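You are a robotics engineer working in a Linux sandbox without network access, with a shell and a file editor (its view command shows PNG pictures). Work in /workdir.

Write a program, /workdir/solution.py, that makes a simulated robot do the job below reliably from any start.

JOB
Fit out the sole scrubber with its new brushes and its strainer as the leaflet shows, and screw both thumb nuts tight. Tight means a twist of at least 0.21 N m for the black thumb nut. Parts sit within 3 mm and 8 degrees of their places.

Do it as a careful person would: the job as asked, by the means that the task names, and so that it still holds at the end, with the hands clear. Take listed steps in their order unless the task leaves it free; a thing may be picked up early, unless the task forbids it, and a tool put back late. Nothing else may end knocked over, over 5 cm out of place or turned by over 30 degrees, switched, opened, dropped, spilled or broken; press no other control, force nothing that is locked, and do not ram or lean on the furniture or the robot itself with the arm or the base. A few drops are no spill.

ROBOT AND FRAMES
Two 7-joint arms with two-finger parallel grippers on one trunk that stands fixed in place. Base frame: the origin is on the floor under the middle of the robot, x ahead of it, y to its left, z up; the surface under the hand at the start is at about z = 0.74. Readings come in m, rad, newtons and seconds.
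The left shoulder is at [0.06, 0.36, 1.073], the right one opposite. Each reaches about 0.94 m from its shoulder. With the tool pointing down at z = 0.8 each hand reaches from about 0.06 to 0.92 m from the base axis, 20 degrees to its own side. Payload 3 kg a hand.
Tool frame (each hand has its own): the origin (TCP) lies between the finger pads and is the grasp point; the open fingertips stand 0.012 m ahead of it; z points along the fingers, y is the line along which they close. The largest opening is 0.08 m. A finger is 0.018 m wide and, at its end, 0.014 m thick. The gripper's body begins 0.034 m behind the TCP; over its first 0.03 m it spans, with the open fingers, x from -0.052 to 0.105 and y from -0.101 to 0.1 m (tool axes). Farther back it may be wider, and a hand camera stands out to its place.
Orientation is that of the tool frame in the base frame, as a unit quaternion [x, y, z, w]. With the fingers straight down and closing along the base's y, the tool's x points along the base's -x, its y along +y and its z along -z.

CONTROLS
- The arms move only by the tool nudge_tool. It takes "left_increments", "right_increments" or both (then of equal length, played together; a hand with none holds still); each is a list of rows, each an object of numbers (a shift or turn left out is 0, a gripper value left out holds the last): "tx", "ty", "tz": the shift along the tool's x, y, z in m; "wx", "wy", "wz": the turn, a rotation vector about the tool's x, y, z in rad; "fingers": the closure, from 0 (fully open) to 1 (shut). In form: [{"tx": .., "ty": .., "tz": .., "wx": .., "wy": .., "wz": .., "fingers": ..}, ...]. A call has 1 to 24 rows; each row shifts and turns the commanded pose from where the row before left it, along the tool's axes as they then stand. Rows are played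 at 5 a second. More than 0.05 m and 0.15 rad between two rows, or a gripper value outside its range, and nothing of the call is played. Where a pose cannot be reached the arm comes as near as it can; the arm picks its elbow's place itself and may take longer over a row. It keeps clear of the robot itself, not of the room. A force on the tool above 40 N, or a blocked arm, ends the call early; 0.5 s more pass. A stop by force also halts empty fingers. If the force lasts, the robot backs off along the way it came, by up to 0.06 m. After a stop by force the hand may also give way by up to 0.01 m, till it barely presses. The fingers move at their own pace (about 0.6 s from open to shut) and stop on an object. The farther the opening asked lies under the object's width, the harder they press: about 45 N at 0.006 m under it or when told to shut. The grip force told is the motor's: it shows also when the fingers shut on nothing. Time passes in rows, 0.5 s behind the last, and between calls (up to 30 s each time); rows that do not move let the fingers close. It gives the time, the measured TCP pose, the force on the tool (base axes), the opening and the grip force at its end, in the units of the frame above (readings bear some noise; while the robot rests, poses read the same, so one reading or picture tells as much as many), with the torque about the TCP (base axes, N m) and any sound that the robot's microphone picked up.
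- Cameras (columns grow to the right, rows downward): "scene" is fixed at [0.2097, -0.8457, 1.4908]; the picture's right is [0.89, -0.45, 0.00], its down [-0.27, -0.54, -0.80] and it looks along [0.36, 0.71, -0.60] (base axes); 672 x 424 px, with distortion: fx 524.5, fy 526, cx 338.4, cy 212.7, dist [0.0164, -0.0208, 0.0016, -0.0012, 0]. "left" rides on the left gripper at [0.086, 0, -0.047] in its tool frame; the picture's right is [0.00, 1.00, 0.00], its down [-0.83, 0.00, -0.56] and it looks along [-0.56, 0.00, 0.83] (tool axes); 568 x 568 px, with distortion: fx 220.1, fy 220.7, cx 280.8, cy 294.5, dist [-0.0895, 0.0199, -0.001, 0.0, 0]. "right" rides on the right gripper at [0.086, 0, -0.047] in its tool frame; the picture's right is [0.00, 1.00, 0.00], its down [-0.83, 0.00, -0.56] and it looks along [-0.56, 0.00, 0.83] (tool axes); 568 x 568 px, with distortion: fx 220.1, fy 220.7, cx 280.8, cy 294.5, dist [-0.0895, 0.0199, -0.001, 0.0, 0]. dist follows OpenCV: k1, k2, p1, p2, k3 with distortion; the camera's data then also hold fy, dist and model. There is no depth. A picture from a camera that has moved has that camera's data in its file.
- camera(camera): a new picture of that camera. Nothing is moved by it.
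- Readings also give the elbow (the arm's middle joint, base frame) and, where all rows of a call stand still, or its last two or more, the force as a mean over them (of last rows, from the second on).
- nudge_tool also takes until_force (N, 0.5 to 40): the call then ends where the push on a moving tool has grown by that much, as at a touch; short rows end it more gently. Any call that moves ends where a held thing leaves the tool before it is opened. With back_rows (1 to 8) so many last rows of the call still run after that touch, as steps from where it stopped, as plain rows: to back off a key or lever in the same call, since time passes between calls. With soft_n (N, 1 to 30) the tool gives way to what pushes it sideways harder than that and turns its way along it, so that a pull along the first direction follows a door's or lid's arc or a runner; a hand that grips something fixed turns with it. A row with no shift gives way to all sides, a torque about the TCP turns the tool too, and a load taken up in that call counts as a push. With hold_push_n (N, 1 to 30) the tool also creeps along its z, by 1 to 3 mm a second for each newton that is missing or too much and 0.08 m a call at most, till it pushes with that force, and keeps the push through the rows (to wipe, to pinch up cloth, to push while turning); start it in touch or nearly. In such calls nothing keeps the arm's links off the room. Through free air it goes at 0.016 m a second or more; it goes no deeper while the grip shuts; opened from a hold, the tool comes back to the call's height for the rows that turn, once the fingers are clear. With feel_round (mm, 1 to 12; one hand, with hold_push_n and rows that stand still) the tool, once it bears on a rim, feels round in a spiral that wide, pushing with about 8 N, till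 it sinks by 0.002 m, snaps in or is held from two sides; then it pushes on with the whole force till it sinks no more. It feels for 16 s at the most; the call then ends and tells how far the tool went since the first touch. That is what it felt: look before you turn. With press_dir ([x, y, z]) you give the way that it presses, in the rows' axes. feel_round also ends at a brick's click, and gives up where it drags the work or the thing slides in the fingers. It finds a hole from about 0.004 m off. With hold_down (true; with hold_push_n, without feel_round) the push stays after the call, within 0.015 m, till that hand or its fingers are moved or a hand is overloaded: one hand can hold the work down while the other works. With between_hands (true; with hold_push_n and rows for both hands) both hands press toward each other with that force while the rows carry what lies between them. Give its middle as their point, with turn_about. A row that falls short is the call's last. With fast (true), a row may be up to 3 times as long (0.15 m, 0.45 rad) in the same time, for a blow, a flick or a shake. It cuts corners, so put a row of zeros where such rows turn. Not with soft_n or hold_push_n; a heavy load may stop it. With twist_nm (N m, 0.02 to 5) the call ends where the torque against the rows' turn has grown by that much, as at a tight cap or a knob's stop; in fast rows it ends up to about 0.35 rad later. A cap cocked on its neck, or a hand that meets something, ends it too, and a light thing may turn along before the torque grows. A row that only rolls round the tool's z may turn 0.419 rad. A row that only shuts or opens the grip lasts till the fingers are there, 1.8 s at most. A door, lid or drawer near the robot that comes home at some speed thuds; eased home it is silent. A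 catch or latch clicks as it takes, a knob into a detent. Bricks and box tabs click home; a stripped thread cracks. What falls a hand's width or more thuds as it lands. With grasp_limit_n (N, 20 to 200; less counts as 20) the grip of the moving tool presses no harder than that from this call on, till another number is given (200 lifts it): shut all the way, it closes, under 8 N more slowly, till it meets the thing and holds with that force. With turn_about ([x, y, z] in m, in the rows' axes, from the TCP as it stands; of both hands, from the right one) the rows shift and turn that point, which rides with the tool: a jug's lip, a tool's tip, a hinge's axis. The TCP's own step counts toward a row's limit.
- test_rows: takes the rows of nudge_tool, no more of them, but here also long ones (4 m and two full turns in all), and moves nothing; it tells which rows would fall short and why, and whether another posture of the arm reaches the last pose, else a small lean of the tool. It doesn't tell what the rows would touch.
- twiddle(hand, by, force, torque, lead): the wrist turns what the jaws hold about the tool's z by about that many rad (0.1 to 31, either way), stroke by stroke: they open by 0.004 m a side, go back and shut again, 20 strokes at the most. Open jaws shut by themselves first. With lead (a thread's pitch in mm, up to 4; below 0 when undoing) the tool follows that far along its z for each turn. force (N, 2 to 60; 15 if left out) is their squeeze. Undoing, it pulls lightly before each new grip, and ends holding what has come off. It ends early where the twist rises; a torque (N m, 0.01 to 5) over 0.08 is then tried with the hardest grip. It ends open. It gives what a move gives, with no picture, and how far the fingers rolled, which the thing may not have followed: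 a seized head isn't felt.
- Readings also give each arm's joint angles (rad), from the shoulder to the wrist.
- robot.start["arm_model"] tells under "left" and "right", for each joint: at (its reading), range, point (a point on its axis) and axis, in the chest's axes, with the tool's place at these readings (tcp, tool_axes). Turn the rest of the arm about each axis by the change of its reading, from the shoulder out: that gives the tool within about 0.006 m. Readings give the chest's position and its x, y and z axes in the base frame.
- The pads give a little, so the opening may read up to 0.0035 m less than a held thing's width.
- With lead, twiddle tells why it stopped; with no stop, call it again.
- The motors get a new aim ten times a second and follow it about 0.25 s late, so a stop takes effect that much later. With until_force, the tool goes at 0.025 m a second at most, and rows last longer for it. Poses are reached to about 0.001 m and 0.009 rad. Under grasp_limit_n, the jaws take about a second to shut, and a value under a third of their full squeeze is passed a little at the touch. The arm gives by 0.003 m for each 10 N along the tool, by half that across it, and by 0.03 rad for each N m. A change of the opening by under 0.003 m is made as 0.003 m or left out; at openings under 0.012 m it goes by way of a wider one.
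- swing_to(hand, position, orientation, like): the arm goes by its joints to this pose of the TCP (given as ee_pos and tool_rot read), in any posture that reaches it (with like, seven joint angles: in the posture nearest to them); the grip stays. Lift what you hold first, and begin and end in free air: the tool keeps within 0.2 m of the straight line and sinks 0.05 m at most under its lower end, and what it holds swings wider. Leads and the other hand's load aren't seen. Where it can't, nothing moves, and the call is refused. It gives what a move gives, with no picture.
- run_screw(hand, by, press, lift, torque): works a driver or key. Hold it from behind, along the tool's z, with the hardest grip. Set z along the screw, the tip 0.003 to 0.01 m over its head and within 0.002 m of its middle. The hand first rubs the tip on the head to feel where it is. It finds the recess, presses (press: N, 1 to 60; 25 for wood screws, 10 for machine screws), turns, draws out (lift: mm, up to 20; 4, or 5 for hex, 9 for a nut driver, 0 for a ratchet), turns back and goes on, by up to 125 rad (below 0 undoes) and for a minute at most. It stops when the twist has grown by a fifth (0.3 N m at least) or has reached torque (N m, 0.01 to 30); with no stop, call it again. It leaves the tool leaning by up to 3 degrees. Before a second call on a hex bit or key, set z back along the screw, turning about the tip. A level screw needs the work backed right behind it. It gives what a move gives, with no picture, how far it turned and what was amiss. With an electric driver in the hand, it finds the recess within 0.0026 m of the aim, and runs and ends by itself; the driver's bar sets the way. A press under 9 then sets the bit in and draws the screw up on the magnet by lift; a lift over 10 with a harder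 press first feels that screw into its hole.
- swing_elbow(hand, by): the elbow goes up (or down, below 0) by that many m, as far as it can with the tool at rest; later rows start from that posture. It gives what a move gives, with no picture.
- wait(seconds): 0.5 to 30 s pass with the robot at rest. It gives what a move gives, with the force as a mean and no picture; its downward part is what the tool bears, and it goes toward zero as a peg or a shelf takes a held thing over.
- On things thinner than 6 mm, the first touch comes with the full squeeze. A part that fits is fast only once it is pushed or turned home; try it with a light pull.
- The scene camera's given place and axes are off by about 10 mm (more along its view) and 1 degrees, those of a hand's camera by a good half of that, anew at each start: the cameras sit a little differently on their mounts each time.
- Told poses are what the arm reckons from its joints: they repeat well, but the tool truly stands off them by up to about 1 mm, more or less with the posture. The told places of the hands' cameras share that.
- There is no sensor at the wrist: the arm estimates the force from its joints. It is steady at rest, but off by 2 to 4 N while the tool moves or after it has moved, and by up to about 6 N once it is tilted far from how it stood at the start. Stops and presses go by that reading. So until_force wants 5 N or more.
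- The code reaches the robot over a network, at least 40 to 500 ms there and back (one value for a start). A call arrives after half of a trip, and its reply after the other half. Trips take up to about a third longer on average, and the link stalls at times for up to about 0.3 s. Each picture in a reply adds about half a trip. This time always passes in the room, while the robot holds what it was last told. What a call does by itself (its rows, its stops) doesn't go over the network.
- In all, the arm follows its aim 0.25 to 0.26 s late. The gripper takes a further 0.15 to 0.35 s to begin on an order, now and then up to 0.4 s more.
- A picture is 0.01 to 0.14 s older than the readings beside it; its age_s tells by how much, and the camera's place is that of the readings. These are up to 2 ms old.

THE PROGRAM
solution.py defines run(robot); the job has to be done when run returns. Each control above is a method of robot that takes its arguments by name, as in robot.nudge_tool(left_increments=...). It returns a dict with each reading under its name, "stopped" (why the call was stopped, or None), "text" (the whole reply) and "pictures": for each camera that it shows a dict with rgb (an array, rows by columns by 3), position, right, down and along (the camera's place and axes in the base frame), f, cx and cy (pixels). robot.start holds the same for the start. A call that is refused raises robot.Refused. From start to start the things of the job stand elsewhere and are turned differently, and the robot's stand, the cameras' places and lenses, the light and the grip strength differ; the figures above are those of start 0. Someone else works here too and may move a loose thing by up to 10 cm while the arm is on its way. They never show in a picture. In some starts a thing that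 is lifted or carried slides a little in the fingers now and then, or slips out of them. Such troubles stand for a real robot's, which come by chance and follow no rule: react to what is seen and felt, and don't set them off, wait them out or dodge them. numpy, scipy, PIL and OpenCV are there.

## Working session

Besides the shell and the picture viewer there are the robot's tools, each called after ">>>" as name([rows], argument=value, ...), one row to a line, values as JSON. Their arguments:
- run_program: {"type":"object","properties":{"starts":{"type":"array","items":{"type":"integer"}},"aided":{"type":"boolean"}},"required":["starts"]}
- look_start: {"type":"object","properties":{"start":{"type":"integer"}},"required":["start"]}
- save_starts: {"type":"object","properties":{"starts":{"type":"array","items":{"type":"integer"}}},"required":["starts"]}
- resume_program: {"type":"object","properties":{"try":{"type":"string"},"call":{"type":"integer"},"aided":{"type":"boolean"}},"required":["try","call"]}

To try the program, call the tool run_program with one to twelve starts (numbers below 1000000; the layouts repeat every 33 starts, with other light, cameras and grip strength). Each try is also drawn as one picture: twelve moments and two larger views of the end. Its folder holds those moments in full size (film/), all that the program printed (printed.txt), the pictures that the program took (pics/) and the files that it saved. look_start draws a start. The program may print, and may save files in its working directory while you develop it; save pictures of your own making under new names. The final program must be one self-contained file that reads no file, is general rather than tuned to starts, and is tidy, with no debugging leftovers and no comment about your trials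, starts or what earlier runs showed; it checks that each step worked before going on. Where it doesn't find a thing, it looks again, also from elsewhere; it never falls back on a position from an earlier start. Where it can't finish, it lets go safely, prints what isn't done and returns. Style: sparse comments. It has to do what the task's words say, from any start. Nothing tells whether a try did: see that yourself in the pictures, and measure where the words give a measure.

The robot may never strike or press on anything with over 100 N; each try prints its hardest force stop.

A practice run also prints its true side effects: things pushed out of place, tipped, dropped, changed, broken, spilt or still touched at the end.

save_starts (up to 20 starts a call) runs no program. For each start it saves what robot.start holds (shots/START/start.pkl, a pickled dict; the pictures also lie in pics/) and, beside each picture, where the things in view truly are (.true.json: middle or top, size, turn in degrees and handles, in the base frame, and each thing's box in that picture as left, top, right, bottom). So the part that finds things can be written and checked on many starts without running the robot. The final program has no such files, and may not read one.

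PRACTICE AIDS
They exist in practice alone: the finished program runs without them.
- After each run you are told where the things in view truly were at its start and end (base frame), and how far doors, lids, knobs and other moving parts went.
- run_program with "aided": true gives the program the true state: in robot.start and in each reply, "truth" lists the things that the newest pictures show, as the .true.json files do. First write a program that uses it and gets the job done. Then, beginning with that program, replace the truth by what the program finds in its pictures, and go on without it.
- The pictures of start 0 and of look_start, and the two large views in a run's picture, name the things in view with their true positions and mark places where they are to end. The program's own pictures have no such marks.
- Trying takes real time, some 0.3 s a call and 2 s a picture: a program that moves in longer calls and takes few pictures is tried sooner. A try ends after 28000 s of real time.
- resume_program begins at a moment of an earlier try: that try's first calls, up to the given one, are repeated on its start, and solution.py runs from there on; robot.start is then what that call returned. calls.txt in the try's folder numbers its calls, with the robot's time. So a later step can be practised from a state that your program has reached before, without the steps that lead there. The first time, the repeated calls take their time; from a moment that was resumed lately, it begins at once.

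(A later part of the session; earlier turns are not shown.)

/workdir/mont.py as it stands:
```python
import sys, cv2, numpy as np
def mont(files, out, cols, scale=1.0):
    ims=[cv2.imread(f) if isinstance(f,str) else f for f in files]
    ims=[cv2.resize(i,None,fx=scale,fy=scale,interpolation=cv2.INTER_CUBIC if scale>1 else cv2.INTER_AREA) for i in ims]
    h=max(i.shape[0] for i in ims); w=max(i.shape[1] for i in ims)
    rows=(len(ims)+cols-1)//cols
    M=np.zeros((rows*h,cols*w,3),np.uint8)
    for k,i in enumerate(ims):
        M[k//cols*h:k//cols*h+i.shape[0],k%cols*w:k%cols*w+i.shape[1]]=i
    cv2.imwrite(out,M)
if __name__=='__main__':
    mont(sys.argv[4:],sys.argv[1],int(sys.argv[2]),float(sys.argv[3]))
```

View /workdir/v/a.png

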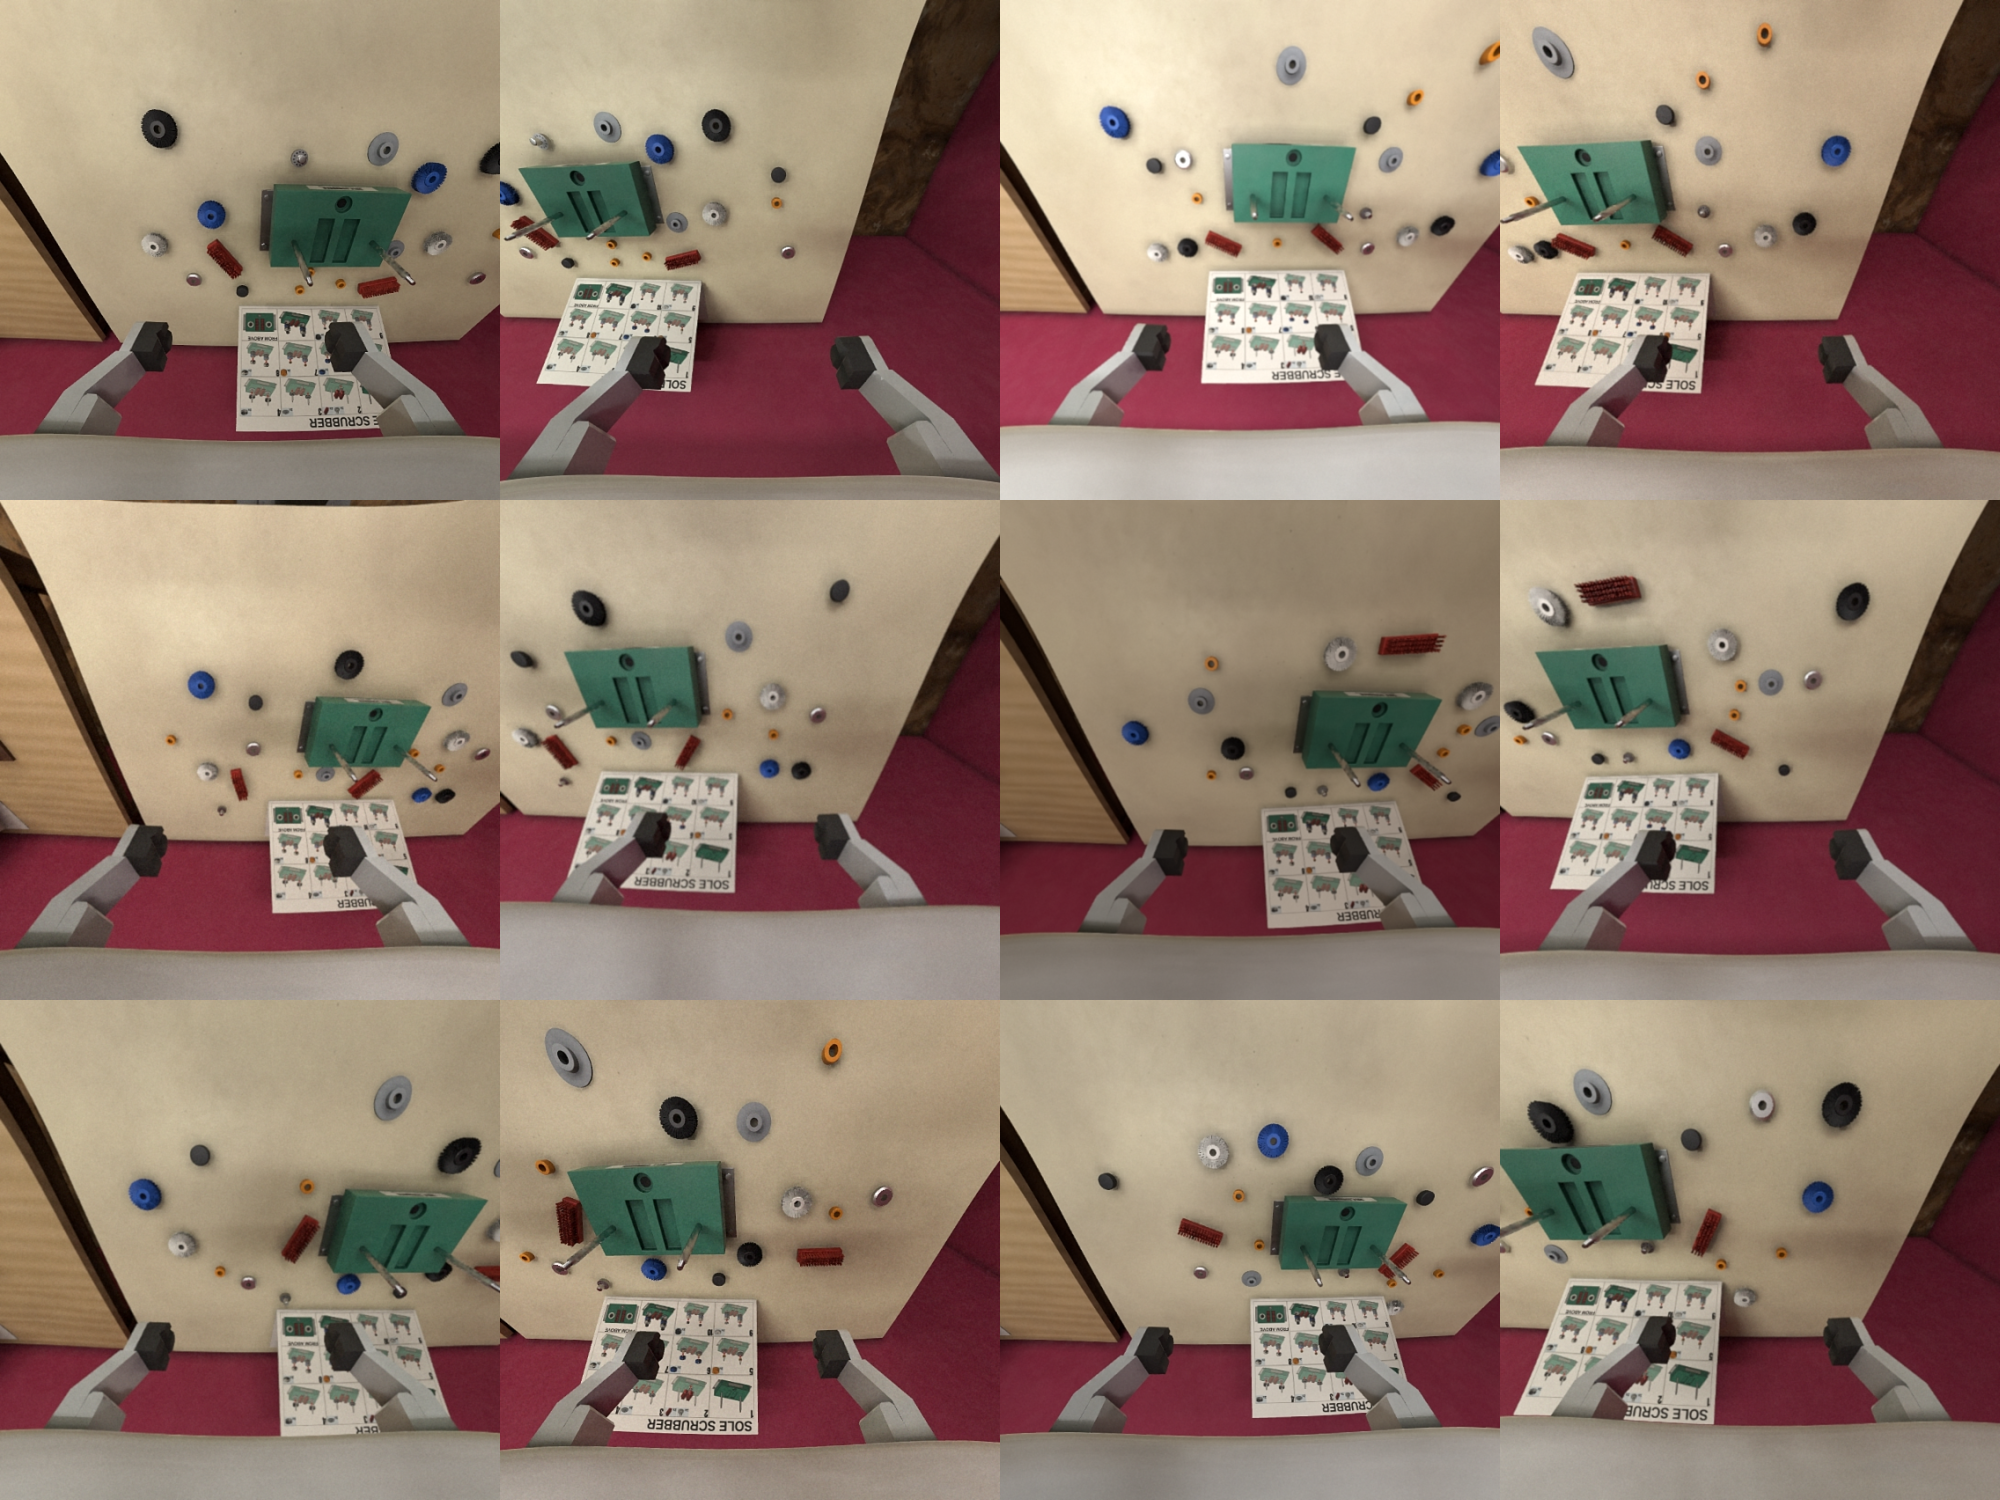

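>>> save_starts(starts=[20,21,22,23,24,25,26,27,28,29,30,31,32])

```text
shots/20: start.pkl, pics/000_scene.true.json, pics/000_right.true.json, pics/000_left.true.json
shots/21: start.pkl, pics/000_scene.true.json, pics/000_right.true.json, pics/000_left.true.json
shots/22: start.pkl, pics/000_scene.true.json, pics/000_right.true.json, pics/000_left.true.json
shots/23: start.pkl, pics/000_scene.true.json, pics/000_right.true.json, pics/000_left.true.json
shots/24: start.pkl, pics/000_scene.true.json, pics/000_right.true.json, pics/000_left.true.json
shots/25: start.pkl, pics/000_scene.true.json, pics/000_right.true.json, pics/000_left.true.json
shots/26: start.pkl, pics/000_scene.true.json, pics/000_right.true.json, pics/000_left.true.json
shots/27: start.pkl, pics/000_scene.true.json, pics/000_right.true.json, pics/000_left.true.json
shots/28: start.pkl, pics/000_scene.true.json, pics/000_right.true.json, pics/000_left.true.json
shots/29: start.pkl, pics/000_scene.true.json, pics/000_right.true.json, pics/000_left.true.json
shots/30: start.pkl, pics/000_scene.true.json, pics/000_right.true.json, pics/000_left.true.json
shots/31: start.pkl, pics/000_scene.true.json, pics/000_right.true.json, pics/000_left.true.json
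shots/32: start.pkl, pics/000_scene.true.json, pics/000_right.true.json, pics/000_left.true.json
```

```bash
cd /workdir && cat > geo.py <<'E'
import numpy as np, cv2, pickle, json
def K(p): return np.array([[p['f'],0,p['cx']],[0,p.get('fy',p['f']),p['cy']],[0,0,1.]])
def Rm(p): return np.array([p['right'],p['down'],p['along']],float).T
def rays(p,uv):
    uv=np.asarray(uv,float).reshape(-1,1,2)
    n=cv2.undistortPointsIter(uv,K(p),np.array(p['dist'],float),None,None,(3,50,1e-9)).reshape(-1,2)
    return np.c_[n,np.ones(len(n))]@Rm(p).T
def onz(p,uv,z):
    d=rays(p,uv); o=np.array(p['position'])
    return o+d*((z-o[2])/d[:,2])[:,None]
def proj(p,X):
    X=np.asarray(X,float).reshape(-1,3)
    c=(X-np.array(p['position']))@Rm(p)
    x,y=c[:,0]/c[:,2],c[:,1]/c[:,2]
    k1,k2,p1,p2,k3=p['dist']; r=x*x+y*y; g=1+r*(k1+r*(k2+r*k3))
    return np.c_[p['f']*(x*g+2*p1*x*y+p2*(r+2*x*x))+p['cx'],p['fy']*(y*g+p1*(r+2*y*y)+2*p2*x*y)+p['cy']]
def tri(obs):
    A=np.zeros((3,3));b=np.zeros(3)
    for p,uv in obs:
        d=rays(p,[uv])[0];d/=np.linalg.norm(d);M=np.eye(3)-np.outer(d,d);A+=M;b+=M@np.array(p['position'])
    return np.linalg.solve(A,b)
def load(s): return pickle.load(open(f'/workdir/shots/{s}/start.pkl','rb'))
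def pic(path):
    p=json.load(open(path.replace('.png','.json'))); p['rgb']=cv2.imread(path)[:,:,::-1].copy(); return p
E
python3 -c "
from geo import *
s=load(0)['pictures']
print(onz(s['scene'],[(497,239),(406,152),(306,364),(323,166),(387,175)],0.745))
print(tri([(s['scene'],(460,51)),(s['left'],(248,486))]))
print(tri([(s['scene'],(580,120)),(s['right'],(294,470))]))
print(tri([(s['scene'],(380,170)),(s['right'],(402,311)),(s['left'],(50,315))]))
print(tri([(s['scene'],(343,136)),(s['right'],(503,312)),(s['left'],(157,316))]))
print(tri([(s['scene'],(329,209)),(s['right'],(427,230)),(s['left'],(131,228))]))
"
```

```text
[[ 0.9295449  -0.20587655  0.745     ]
 [ 0.9559521   0.20559056  0.745     ]
 [ 0.41570455 -0.31798454  0.745     ]
 [ 0.71688424  0.24412608  0.745     ]
 [ 0.84715758  0.12823978  0.745     ]]
[1.0712835  0.17479042 1.01417588]
[ 1.05168402 -0.23301331  1.01038549]
[ 0.68044725 -0.09013582  0.92190411]
[0.68189062 0.07328696 0.92060268]
[ 0.60129177 -0.00791719  0.79649862]
```

```bash
cd /workdir && cat > lib0.py <<'E'
import numpy as np, cv2, pickle
from scipy.spatial.transform import Rotation as Rot
DOWN=np.diag([-1.,1,-1])
def Rz(a): return Rot.from_rotvec([0,0,a]).as_matrix()
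def Ry(a): return Rot.from_rotvec([0,a,0]).as_matrix()
def Rx(a): return Rot.from_rotvec([a,0,0]).as_matrix()
CAM=np.array([0.086,0,-0.047])
class B:
    def __init__(s,robot): s.r=robot; s.st=robot.start
    def pose(s,h): return np.array(s.st[h+'_ee_pos']),Rot.from_quat(s.st[h+'_tool_rot']).as_matrix()
    def rows(s,p0,R0,p1,R1,step=0.04,rs=0.13):
        w=Rot.from_matrix(R0.T@R1).as_rotvec(); d=np.asarray(p1)-p0
        n=max(1,int(np.ceil(max(np.linalg.norm(d)/step,np.linalg.norm(w)/rs))))
        out=[];R=R0
        for i in range(n):
            t=R.T@d/n
            out.append(dict(tx=t[0],ty=t[1],tz=t[2],wx=w[0]/n,wy=w[1]/n,wz=w[2]/n))
            R=R@Rot.from_rotvec(w/n).as_matrix()
        return [{k:float(v) for k,v in r.items()} for r in out]
    def go(s,h,p,R=None,step=0.04,**kw):
        p0,R0=s.pose(h)
        if R is None: R=R0
        rows=s.rows(p0,R0,p,R,step)
        for i in range(0,len(rows),24):
            s.st=s.r.nudge_tool(**{h+'_increments':rows[i:i+24]},**kw)
            if s.st['stopped']: print('STOP',s.st['stopped']); break
        p2,R2=s.pose(h)
        print('go',h,np.round(p,4),'err',np.round((p2-p)*1000,1),np.round(Rot.from_matrix(R2@R.T).as_rotvec(),4),'F',s.st[h+'_contact_force'],'t',s.st['time_s'],list(s.st.get('pictures',{})))
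        return s.st
    def grip(s,h,f,**kw):
        s.st=s.r.nudge_tool(**{h+'_increments':[dict(fingers=f)]},**kw)
        print('grip',h,f,s.st[h+'_finger_gap'],s.st[h+'_grasp_force'],s.st['stopped'])
    def shot(s,c,name):
        r=s.r.camera(camera=c); p=r['pictures'][c]
        pickle.dump(p,open(name+'.pkl','wb'))
        return p
E
cat lib0.py > solution.py; cat >> solution.py <<'E'
def run(robot):
    b=B(robot)
    h='right'
    b.go('left',[0.45,0.42,1.1])
    print(b.st['text'])
    R=Ry(-np.radians(25))@DOWN
    n=np.array([-0.91,0.05,0.41])
    def look(c,d,name):
        cam=np.array(c)+n*d
        b.go(h,cam-R@CAM,R)
        r=b.r.camera(camera=h); pickle.dump(r['pictures'][h],open(name+'.pkl','wb'))
        return r
    r=look([1.02,-0.02,0.94],0.26,'L0')
    print(r['text'], r.keys())
    for i,(y,z) in enumerate([(-0.12,0.98),(-0.02,0.98),(0.1,0.98),(0.1,0.89),(0,0.89),(-0.12,0.89),(-0.12,0.83),(0,0.83),(0.1,0.83)]):
        look([0.943+(z-0.74)*0.44+y*0.06,y,z],0.15,'L%d'%(i+1))
    b.go(h,[0.7,0,1.1],DOWN)
E
```

```text
(no output)
```

>>> run_program(starts=[0], aided=true)

```text
start 0: the program ran to its end; ended at 17 s after 22 calls; force stops 0; side effects: none; picture: runs/003_start0/film.png
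truly, at the start (base frame, m): splash disc middle [0.475, 0.186, 0.747], turned -166.0 degrees; black brush ring middle [0.66, 0.307, 0.75], turned 39.0 degrees; orange spacer middle [0.575, 0.18, 0.747], turned 178.0 degrees; blue brush ring middle [0.654, 0.431, 0.75], turned -60.0 degrees; orange spacer middle [0.448, 0.437, 0.747], turned -149.0 degrees; white brush ring middle [0.536, 0.319, 0.75], turned -45.0 degrees; clamp flange middle [0.798, 0.481, 0.746], turned -14.0 degrees; red strip brush middle [0.8, 0.293, 0.757], turned 153.0 degrees; splash disc middle [0.652, -0.458, 0.747], turned 175.0 degrees; black brush ring middle [0.899, -0.299, 0.75], turned -53.0 degrees; orange spacer middle [0.517, -0.221, 0.747], turned -8.0 degrees; blue brush ring middle [0.897, -0.425, 0.75], turned 59.0 degrees; orange spacer middle [0.536, -0.366, 0.747], turned -37.0 degrees; white brush ring middle [0.746, -0.249, 0.75], turned 27.0 degrees; clamp flange middle [0.693, -0.332, 0.746], turned -138.0 degrees; red strip brush middle [0.794, -0.119, 0.757], turned 16.0 degrees
truly, at the end (base frame, m): splash disc middle [0.475, 0.186, 0.747], turned -166.0 degrees; black brush ring middle [0.66, 0.307, 0.75], turned 39.0 degrees; orange spacer middle [0.575, 0.18, 0.747], turned 178.0 degrees; blue brush ring middle [0.654, 0.431, 0.75], turned -60.0 degrees; orange spacer middle [0.448, 0.437, 0.747], turned -149.0 degrees; white brush ring middle [0.536, 0.319, 0.75], turned -45.0 degrees; clamp flange middle [0.798, 0.481, 0.746], turned -14.0 degrees; red strip brush middle [0.8, 0.293, 0.757], turned 153.0 degrees; splash disc middle [0.652, -0.458, 0.747], turned 175.0 degrees; black brush ring middle [0.899, -0.299, 0.75], turned -53.0 degrees; orange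 spacer middle [0.517, -0.221, 0.747], turned -8.0 degrees; blue brush ring middle [0.897, -0.425, 0.75], turned 59.0 degrees; orange spacer middle [0.536, -0.366, 0.747], turned -37.0 degrees; white brush ring middle [0.746, -0.249, 0.75], turned 27.0 degrees; clamp flange middle [0.693, -0.332, 0.746], turned -138.0 degrees; red strip brush middle [0.794, -0.119, 0.757], turned 16.0 degrees
go left [0.45 0.42 1.1 ] err [0.4 0.2 0.6] [-0.002 -0.002 -0.002] F [-1.1, -2.0, 0.8] t 1.8 []
time_s: 1.8
left_ee_pos: [0.4504, 0.4202, 1.1006]
left_tool_rot: [0.0, 1.0, -0.002, 0.001]
left_contact_force: [-1.1, -2.0, 0.8]
left_wrist_torque: [0.4, -0.16, 0.06]
left_finger_gap: 0.08
left_grasp_force: 0.0
left_joint angles: [-0.045, -0.497, -0.099, 2.489, -0.047, 1.147, -0.113]
left_elbow: [-0.019, 0.365, 1.39]
right_ee_pos: [0.5716, -0.2652, 1.1124]
right_tool_rot: [-0.001, 1.0, 0.0, 0.0]
right_contact_force: [-0.4, 0.6, 0.5]
right_wrist_torque: [-0.23, -0.08, -0.02]
right_finger_gap: 0.08
right_grasp_force: 0.0
right_joint angles: [0.093, -0.11, 0.087, 2.089, 0.01, 1.162, 0.175]
right_elbow: [0.1059, -0.3481, 1.3961]
left joints allow a turn about the tool's z of: [4.363, -3.142]
chest position: [0.0002, -0.0, 1.0731]
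chest axes: [[1.0, 0.0001, -0.0001], [-0.0001, 1.0, 0.0001], [0.0001, -0.0001, 1.0]]
go right [ 0.8812 -0.007   1.0403] err [-24.6 -21.1   5.8] [ 0.0004  0.0357 -0.002 ] F [2.7, 1.8, -0.2] t 4.8 []
taken dict_keys(['stopped', 'text', 'taken', 'truth', 'pictures'])
go right [ 1.0027 -0.1125  1.0352] err [-144.7   82.1   10.7] [ 0.0004  0.0357 -0.002 ] F [1.3, 2.4, 1.3] t 6.1 []
go right [ 1.0087 -0.0125  1.0352] err [-150.8  -17.9   10.5] [ 0.0004  0.0357 -0.002 ] F [1.3, 2.4, 1.3] t 7.1 []
go right [1.0159 0.1075 1.0352] err [-158.2 -137.2    9.8] [ 0.0004  0.0357 -0.002 ] F [1.3, 2.1, 0.4] t 8.1 []
go right [0.9763 0.1075 0.9452] err [-118.8 -136.1   98.5] [0.0039 0.0337 0.0009] F [1.5, 3.7, -0.9] t 9.2 []
go right [0.9703 0.0075 0.9452] err [-112.2  -35.5   97.9] [ 0.0024  0.0317 -0.0015] F [1.2, 3.5, -0.5] t 10.3 []
go right [ 0.9631 -0.1125  0.9452] err [-99.9  77.9  91. ] [0.003  0.0294 0.0048] F [0.2, 4.4, -1.5] t 11.3 []
go right [ 0.9367 -0.1125  0.8852] err [-60.6  60.8 118.9] [ 0.0048  0.0255 -0.003 ] F [1.6, 3.1, 0.1] t 12.5 []
go right [0.9439 0.0075 0.8852] err [-67.9 -58.8 118.9] [ 0.0048  0.0255 -0.003 ] F [3.3, 2.9, 0.4] t 13.5 []
go right [0.9499 0.1075 0.8852] err [ -73.7 -157.8  117.5] [ 0.0048  0.0255 -0.003 ] F [2.7, 1.4, 0.0] t 14.5 []
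go right [0.7 0.  1.1] err [-0.4 -0.5 -0.6] [-0.002 -0.006  0.006] F [1.4, 1.8, 0.5] t 16.8 []
```

```bash
cd /workdir && ls -R runs/003_start0 | head -80; cat runs/003_start0/calls.txt | cut -c1-200 | head -8; python3 -c "
import pickle,cv2
from mont import mont
ims=[pickle.load(open(f'runs/003_start0/L{i}.pkl','rb'))['rgb'][::-1,::-1,::-1].copy() for i in (0,9)]
mont(ims,'v/a.png',2,1.7)
"
```

```text
runs/003_start0:
L0.pkl
L1.pkl
L2.pkl
L3.pkl
L4.pkl
L5.pkl
L6.pkl
L7.pkl
L8.pkl
L9.pkl
calls.txt
film
film.png
pics
printed.txt
solution.py

runs/003_start0/film:
00_0s.png
01_0s.png
02_6s.png
03_6s.png
04_6s.png
05_11s.png
06_11s.png
07_17s.png
08_17s.png
09_17s.png
10_17s.png
11_17s.png

runs/003_start0/pics:
000_left.json
000_left.png
000_right.json
000_right.png
000_scene.json
000_scene.png
003_right.json
003_right.png
006_right.json
006_right.png
008_right.json
008_right.png
010_right.json
010_right.png
012_right.json
012_right.png
014_right.json
014_right.png
017_right.json
017_right.png
019_right.json
019_right.png
021_right.json
021_right.png
023_right.json
023_right.png
1 1.8 s nudge_tool
2 4.8 s nudge_tool
3 4.9 s camera
4 6.1 s nudge_tool
5 6.2 s camera
6 7.1 s nudge_tool
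7 7.2 s camera
8 8.1 s nudge_tool
```

View /workdir/runs/003_start0/film.png

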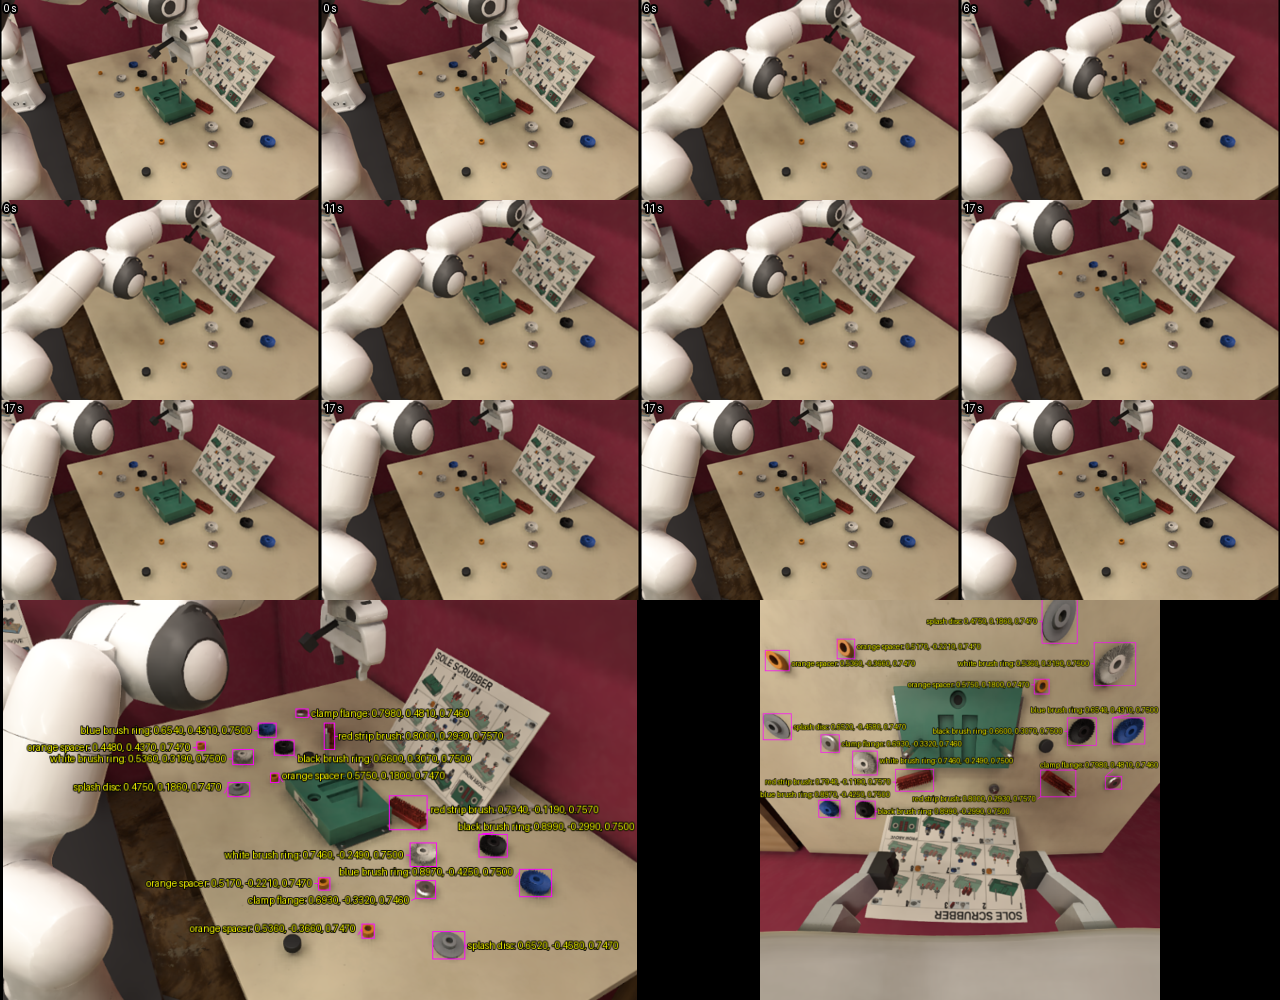

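View /workdir/v/a.png

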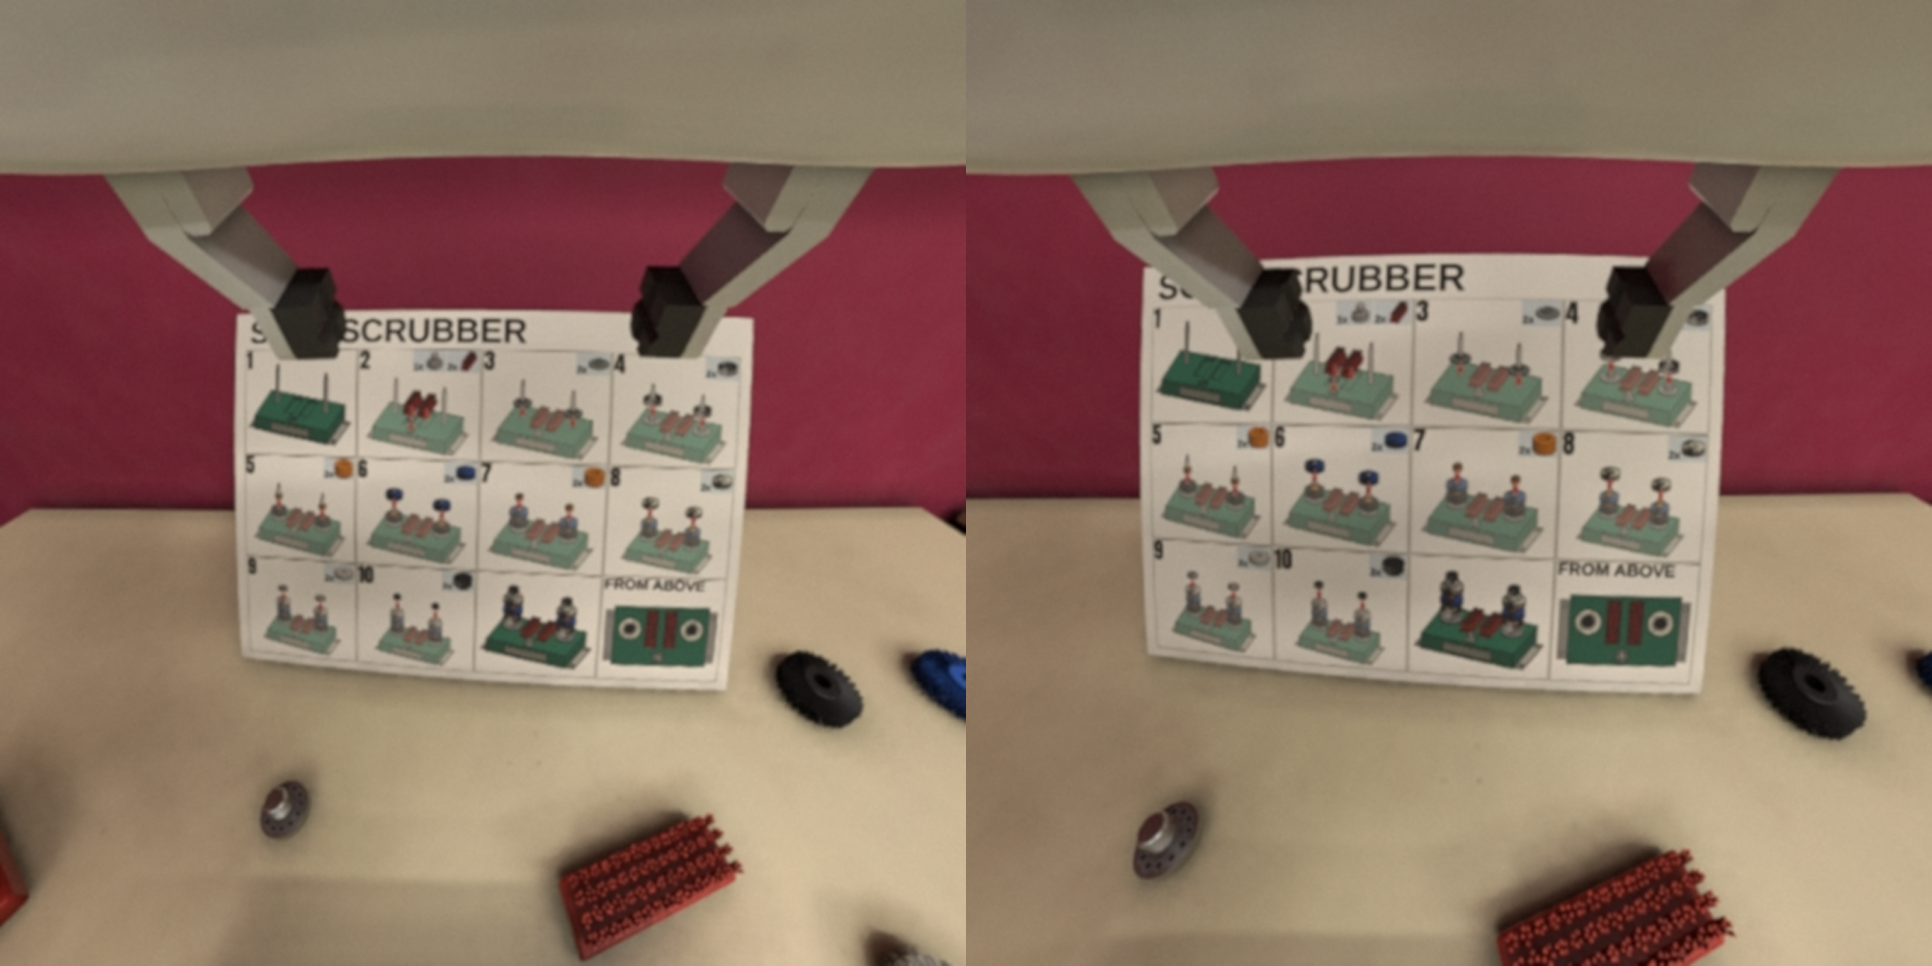

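```bash
cd /workdir && cat > leaf.py <<'E'
from geo import *
from mont import mont
out=[]
for s in range(33):
    p=load(s)['pictures']
    t=[]
    for c in ('right','left'):
        im=p[c]['rgb'][::-1,::-1,::-1]
        x0=40 if c=='right' else 290
        t.append(im[70:260,x0:x0+260])
    im=np.hstack(t).copy(); cv2.putText(im,str(s),(5,20),0,0.7,(0,255,255),2)
    out.append(im)
mont(out[:18],'v/a.png',3,1.28); mont(out[18:],'v/b.png',3,1.28)
E
python3 leaf.py
```

```text
(no output)
```

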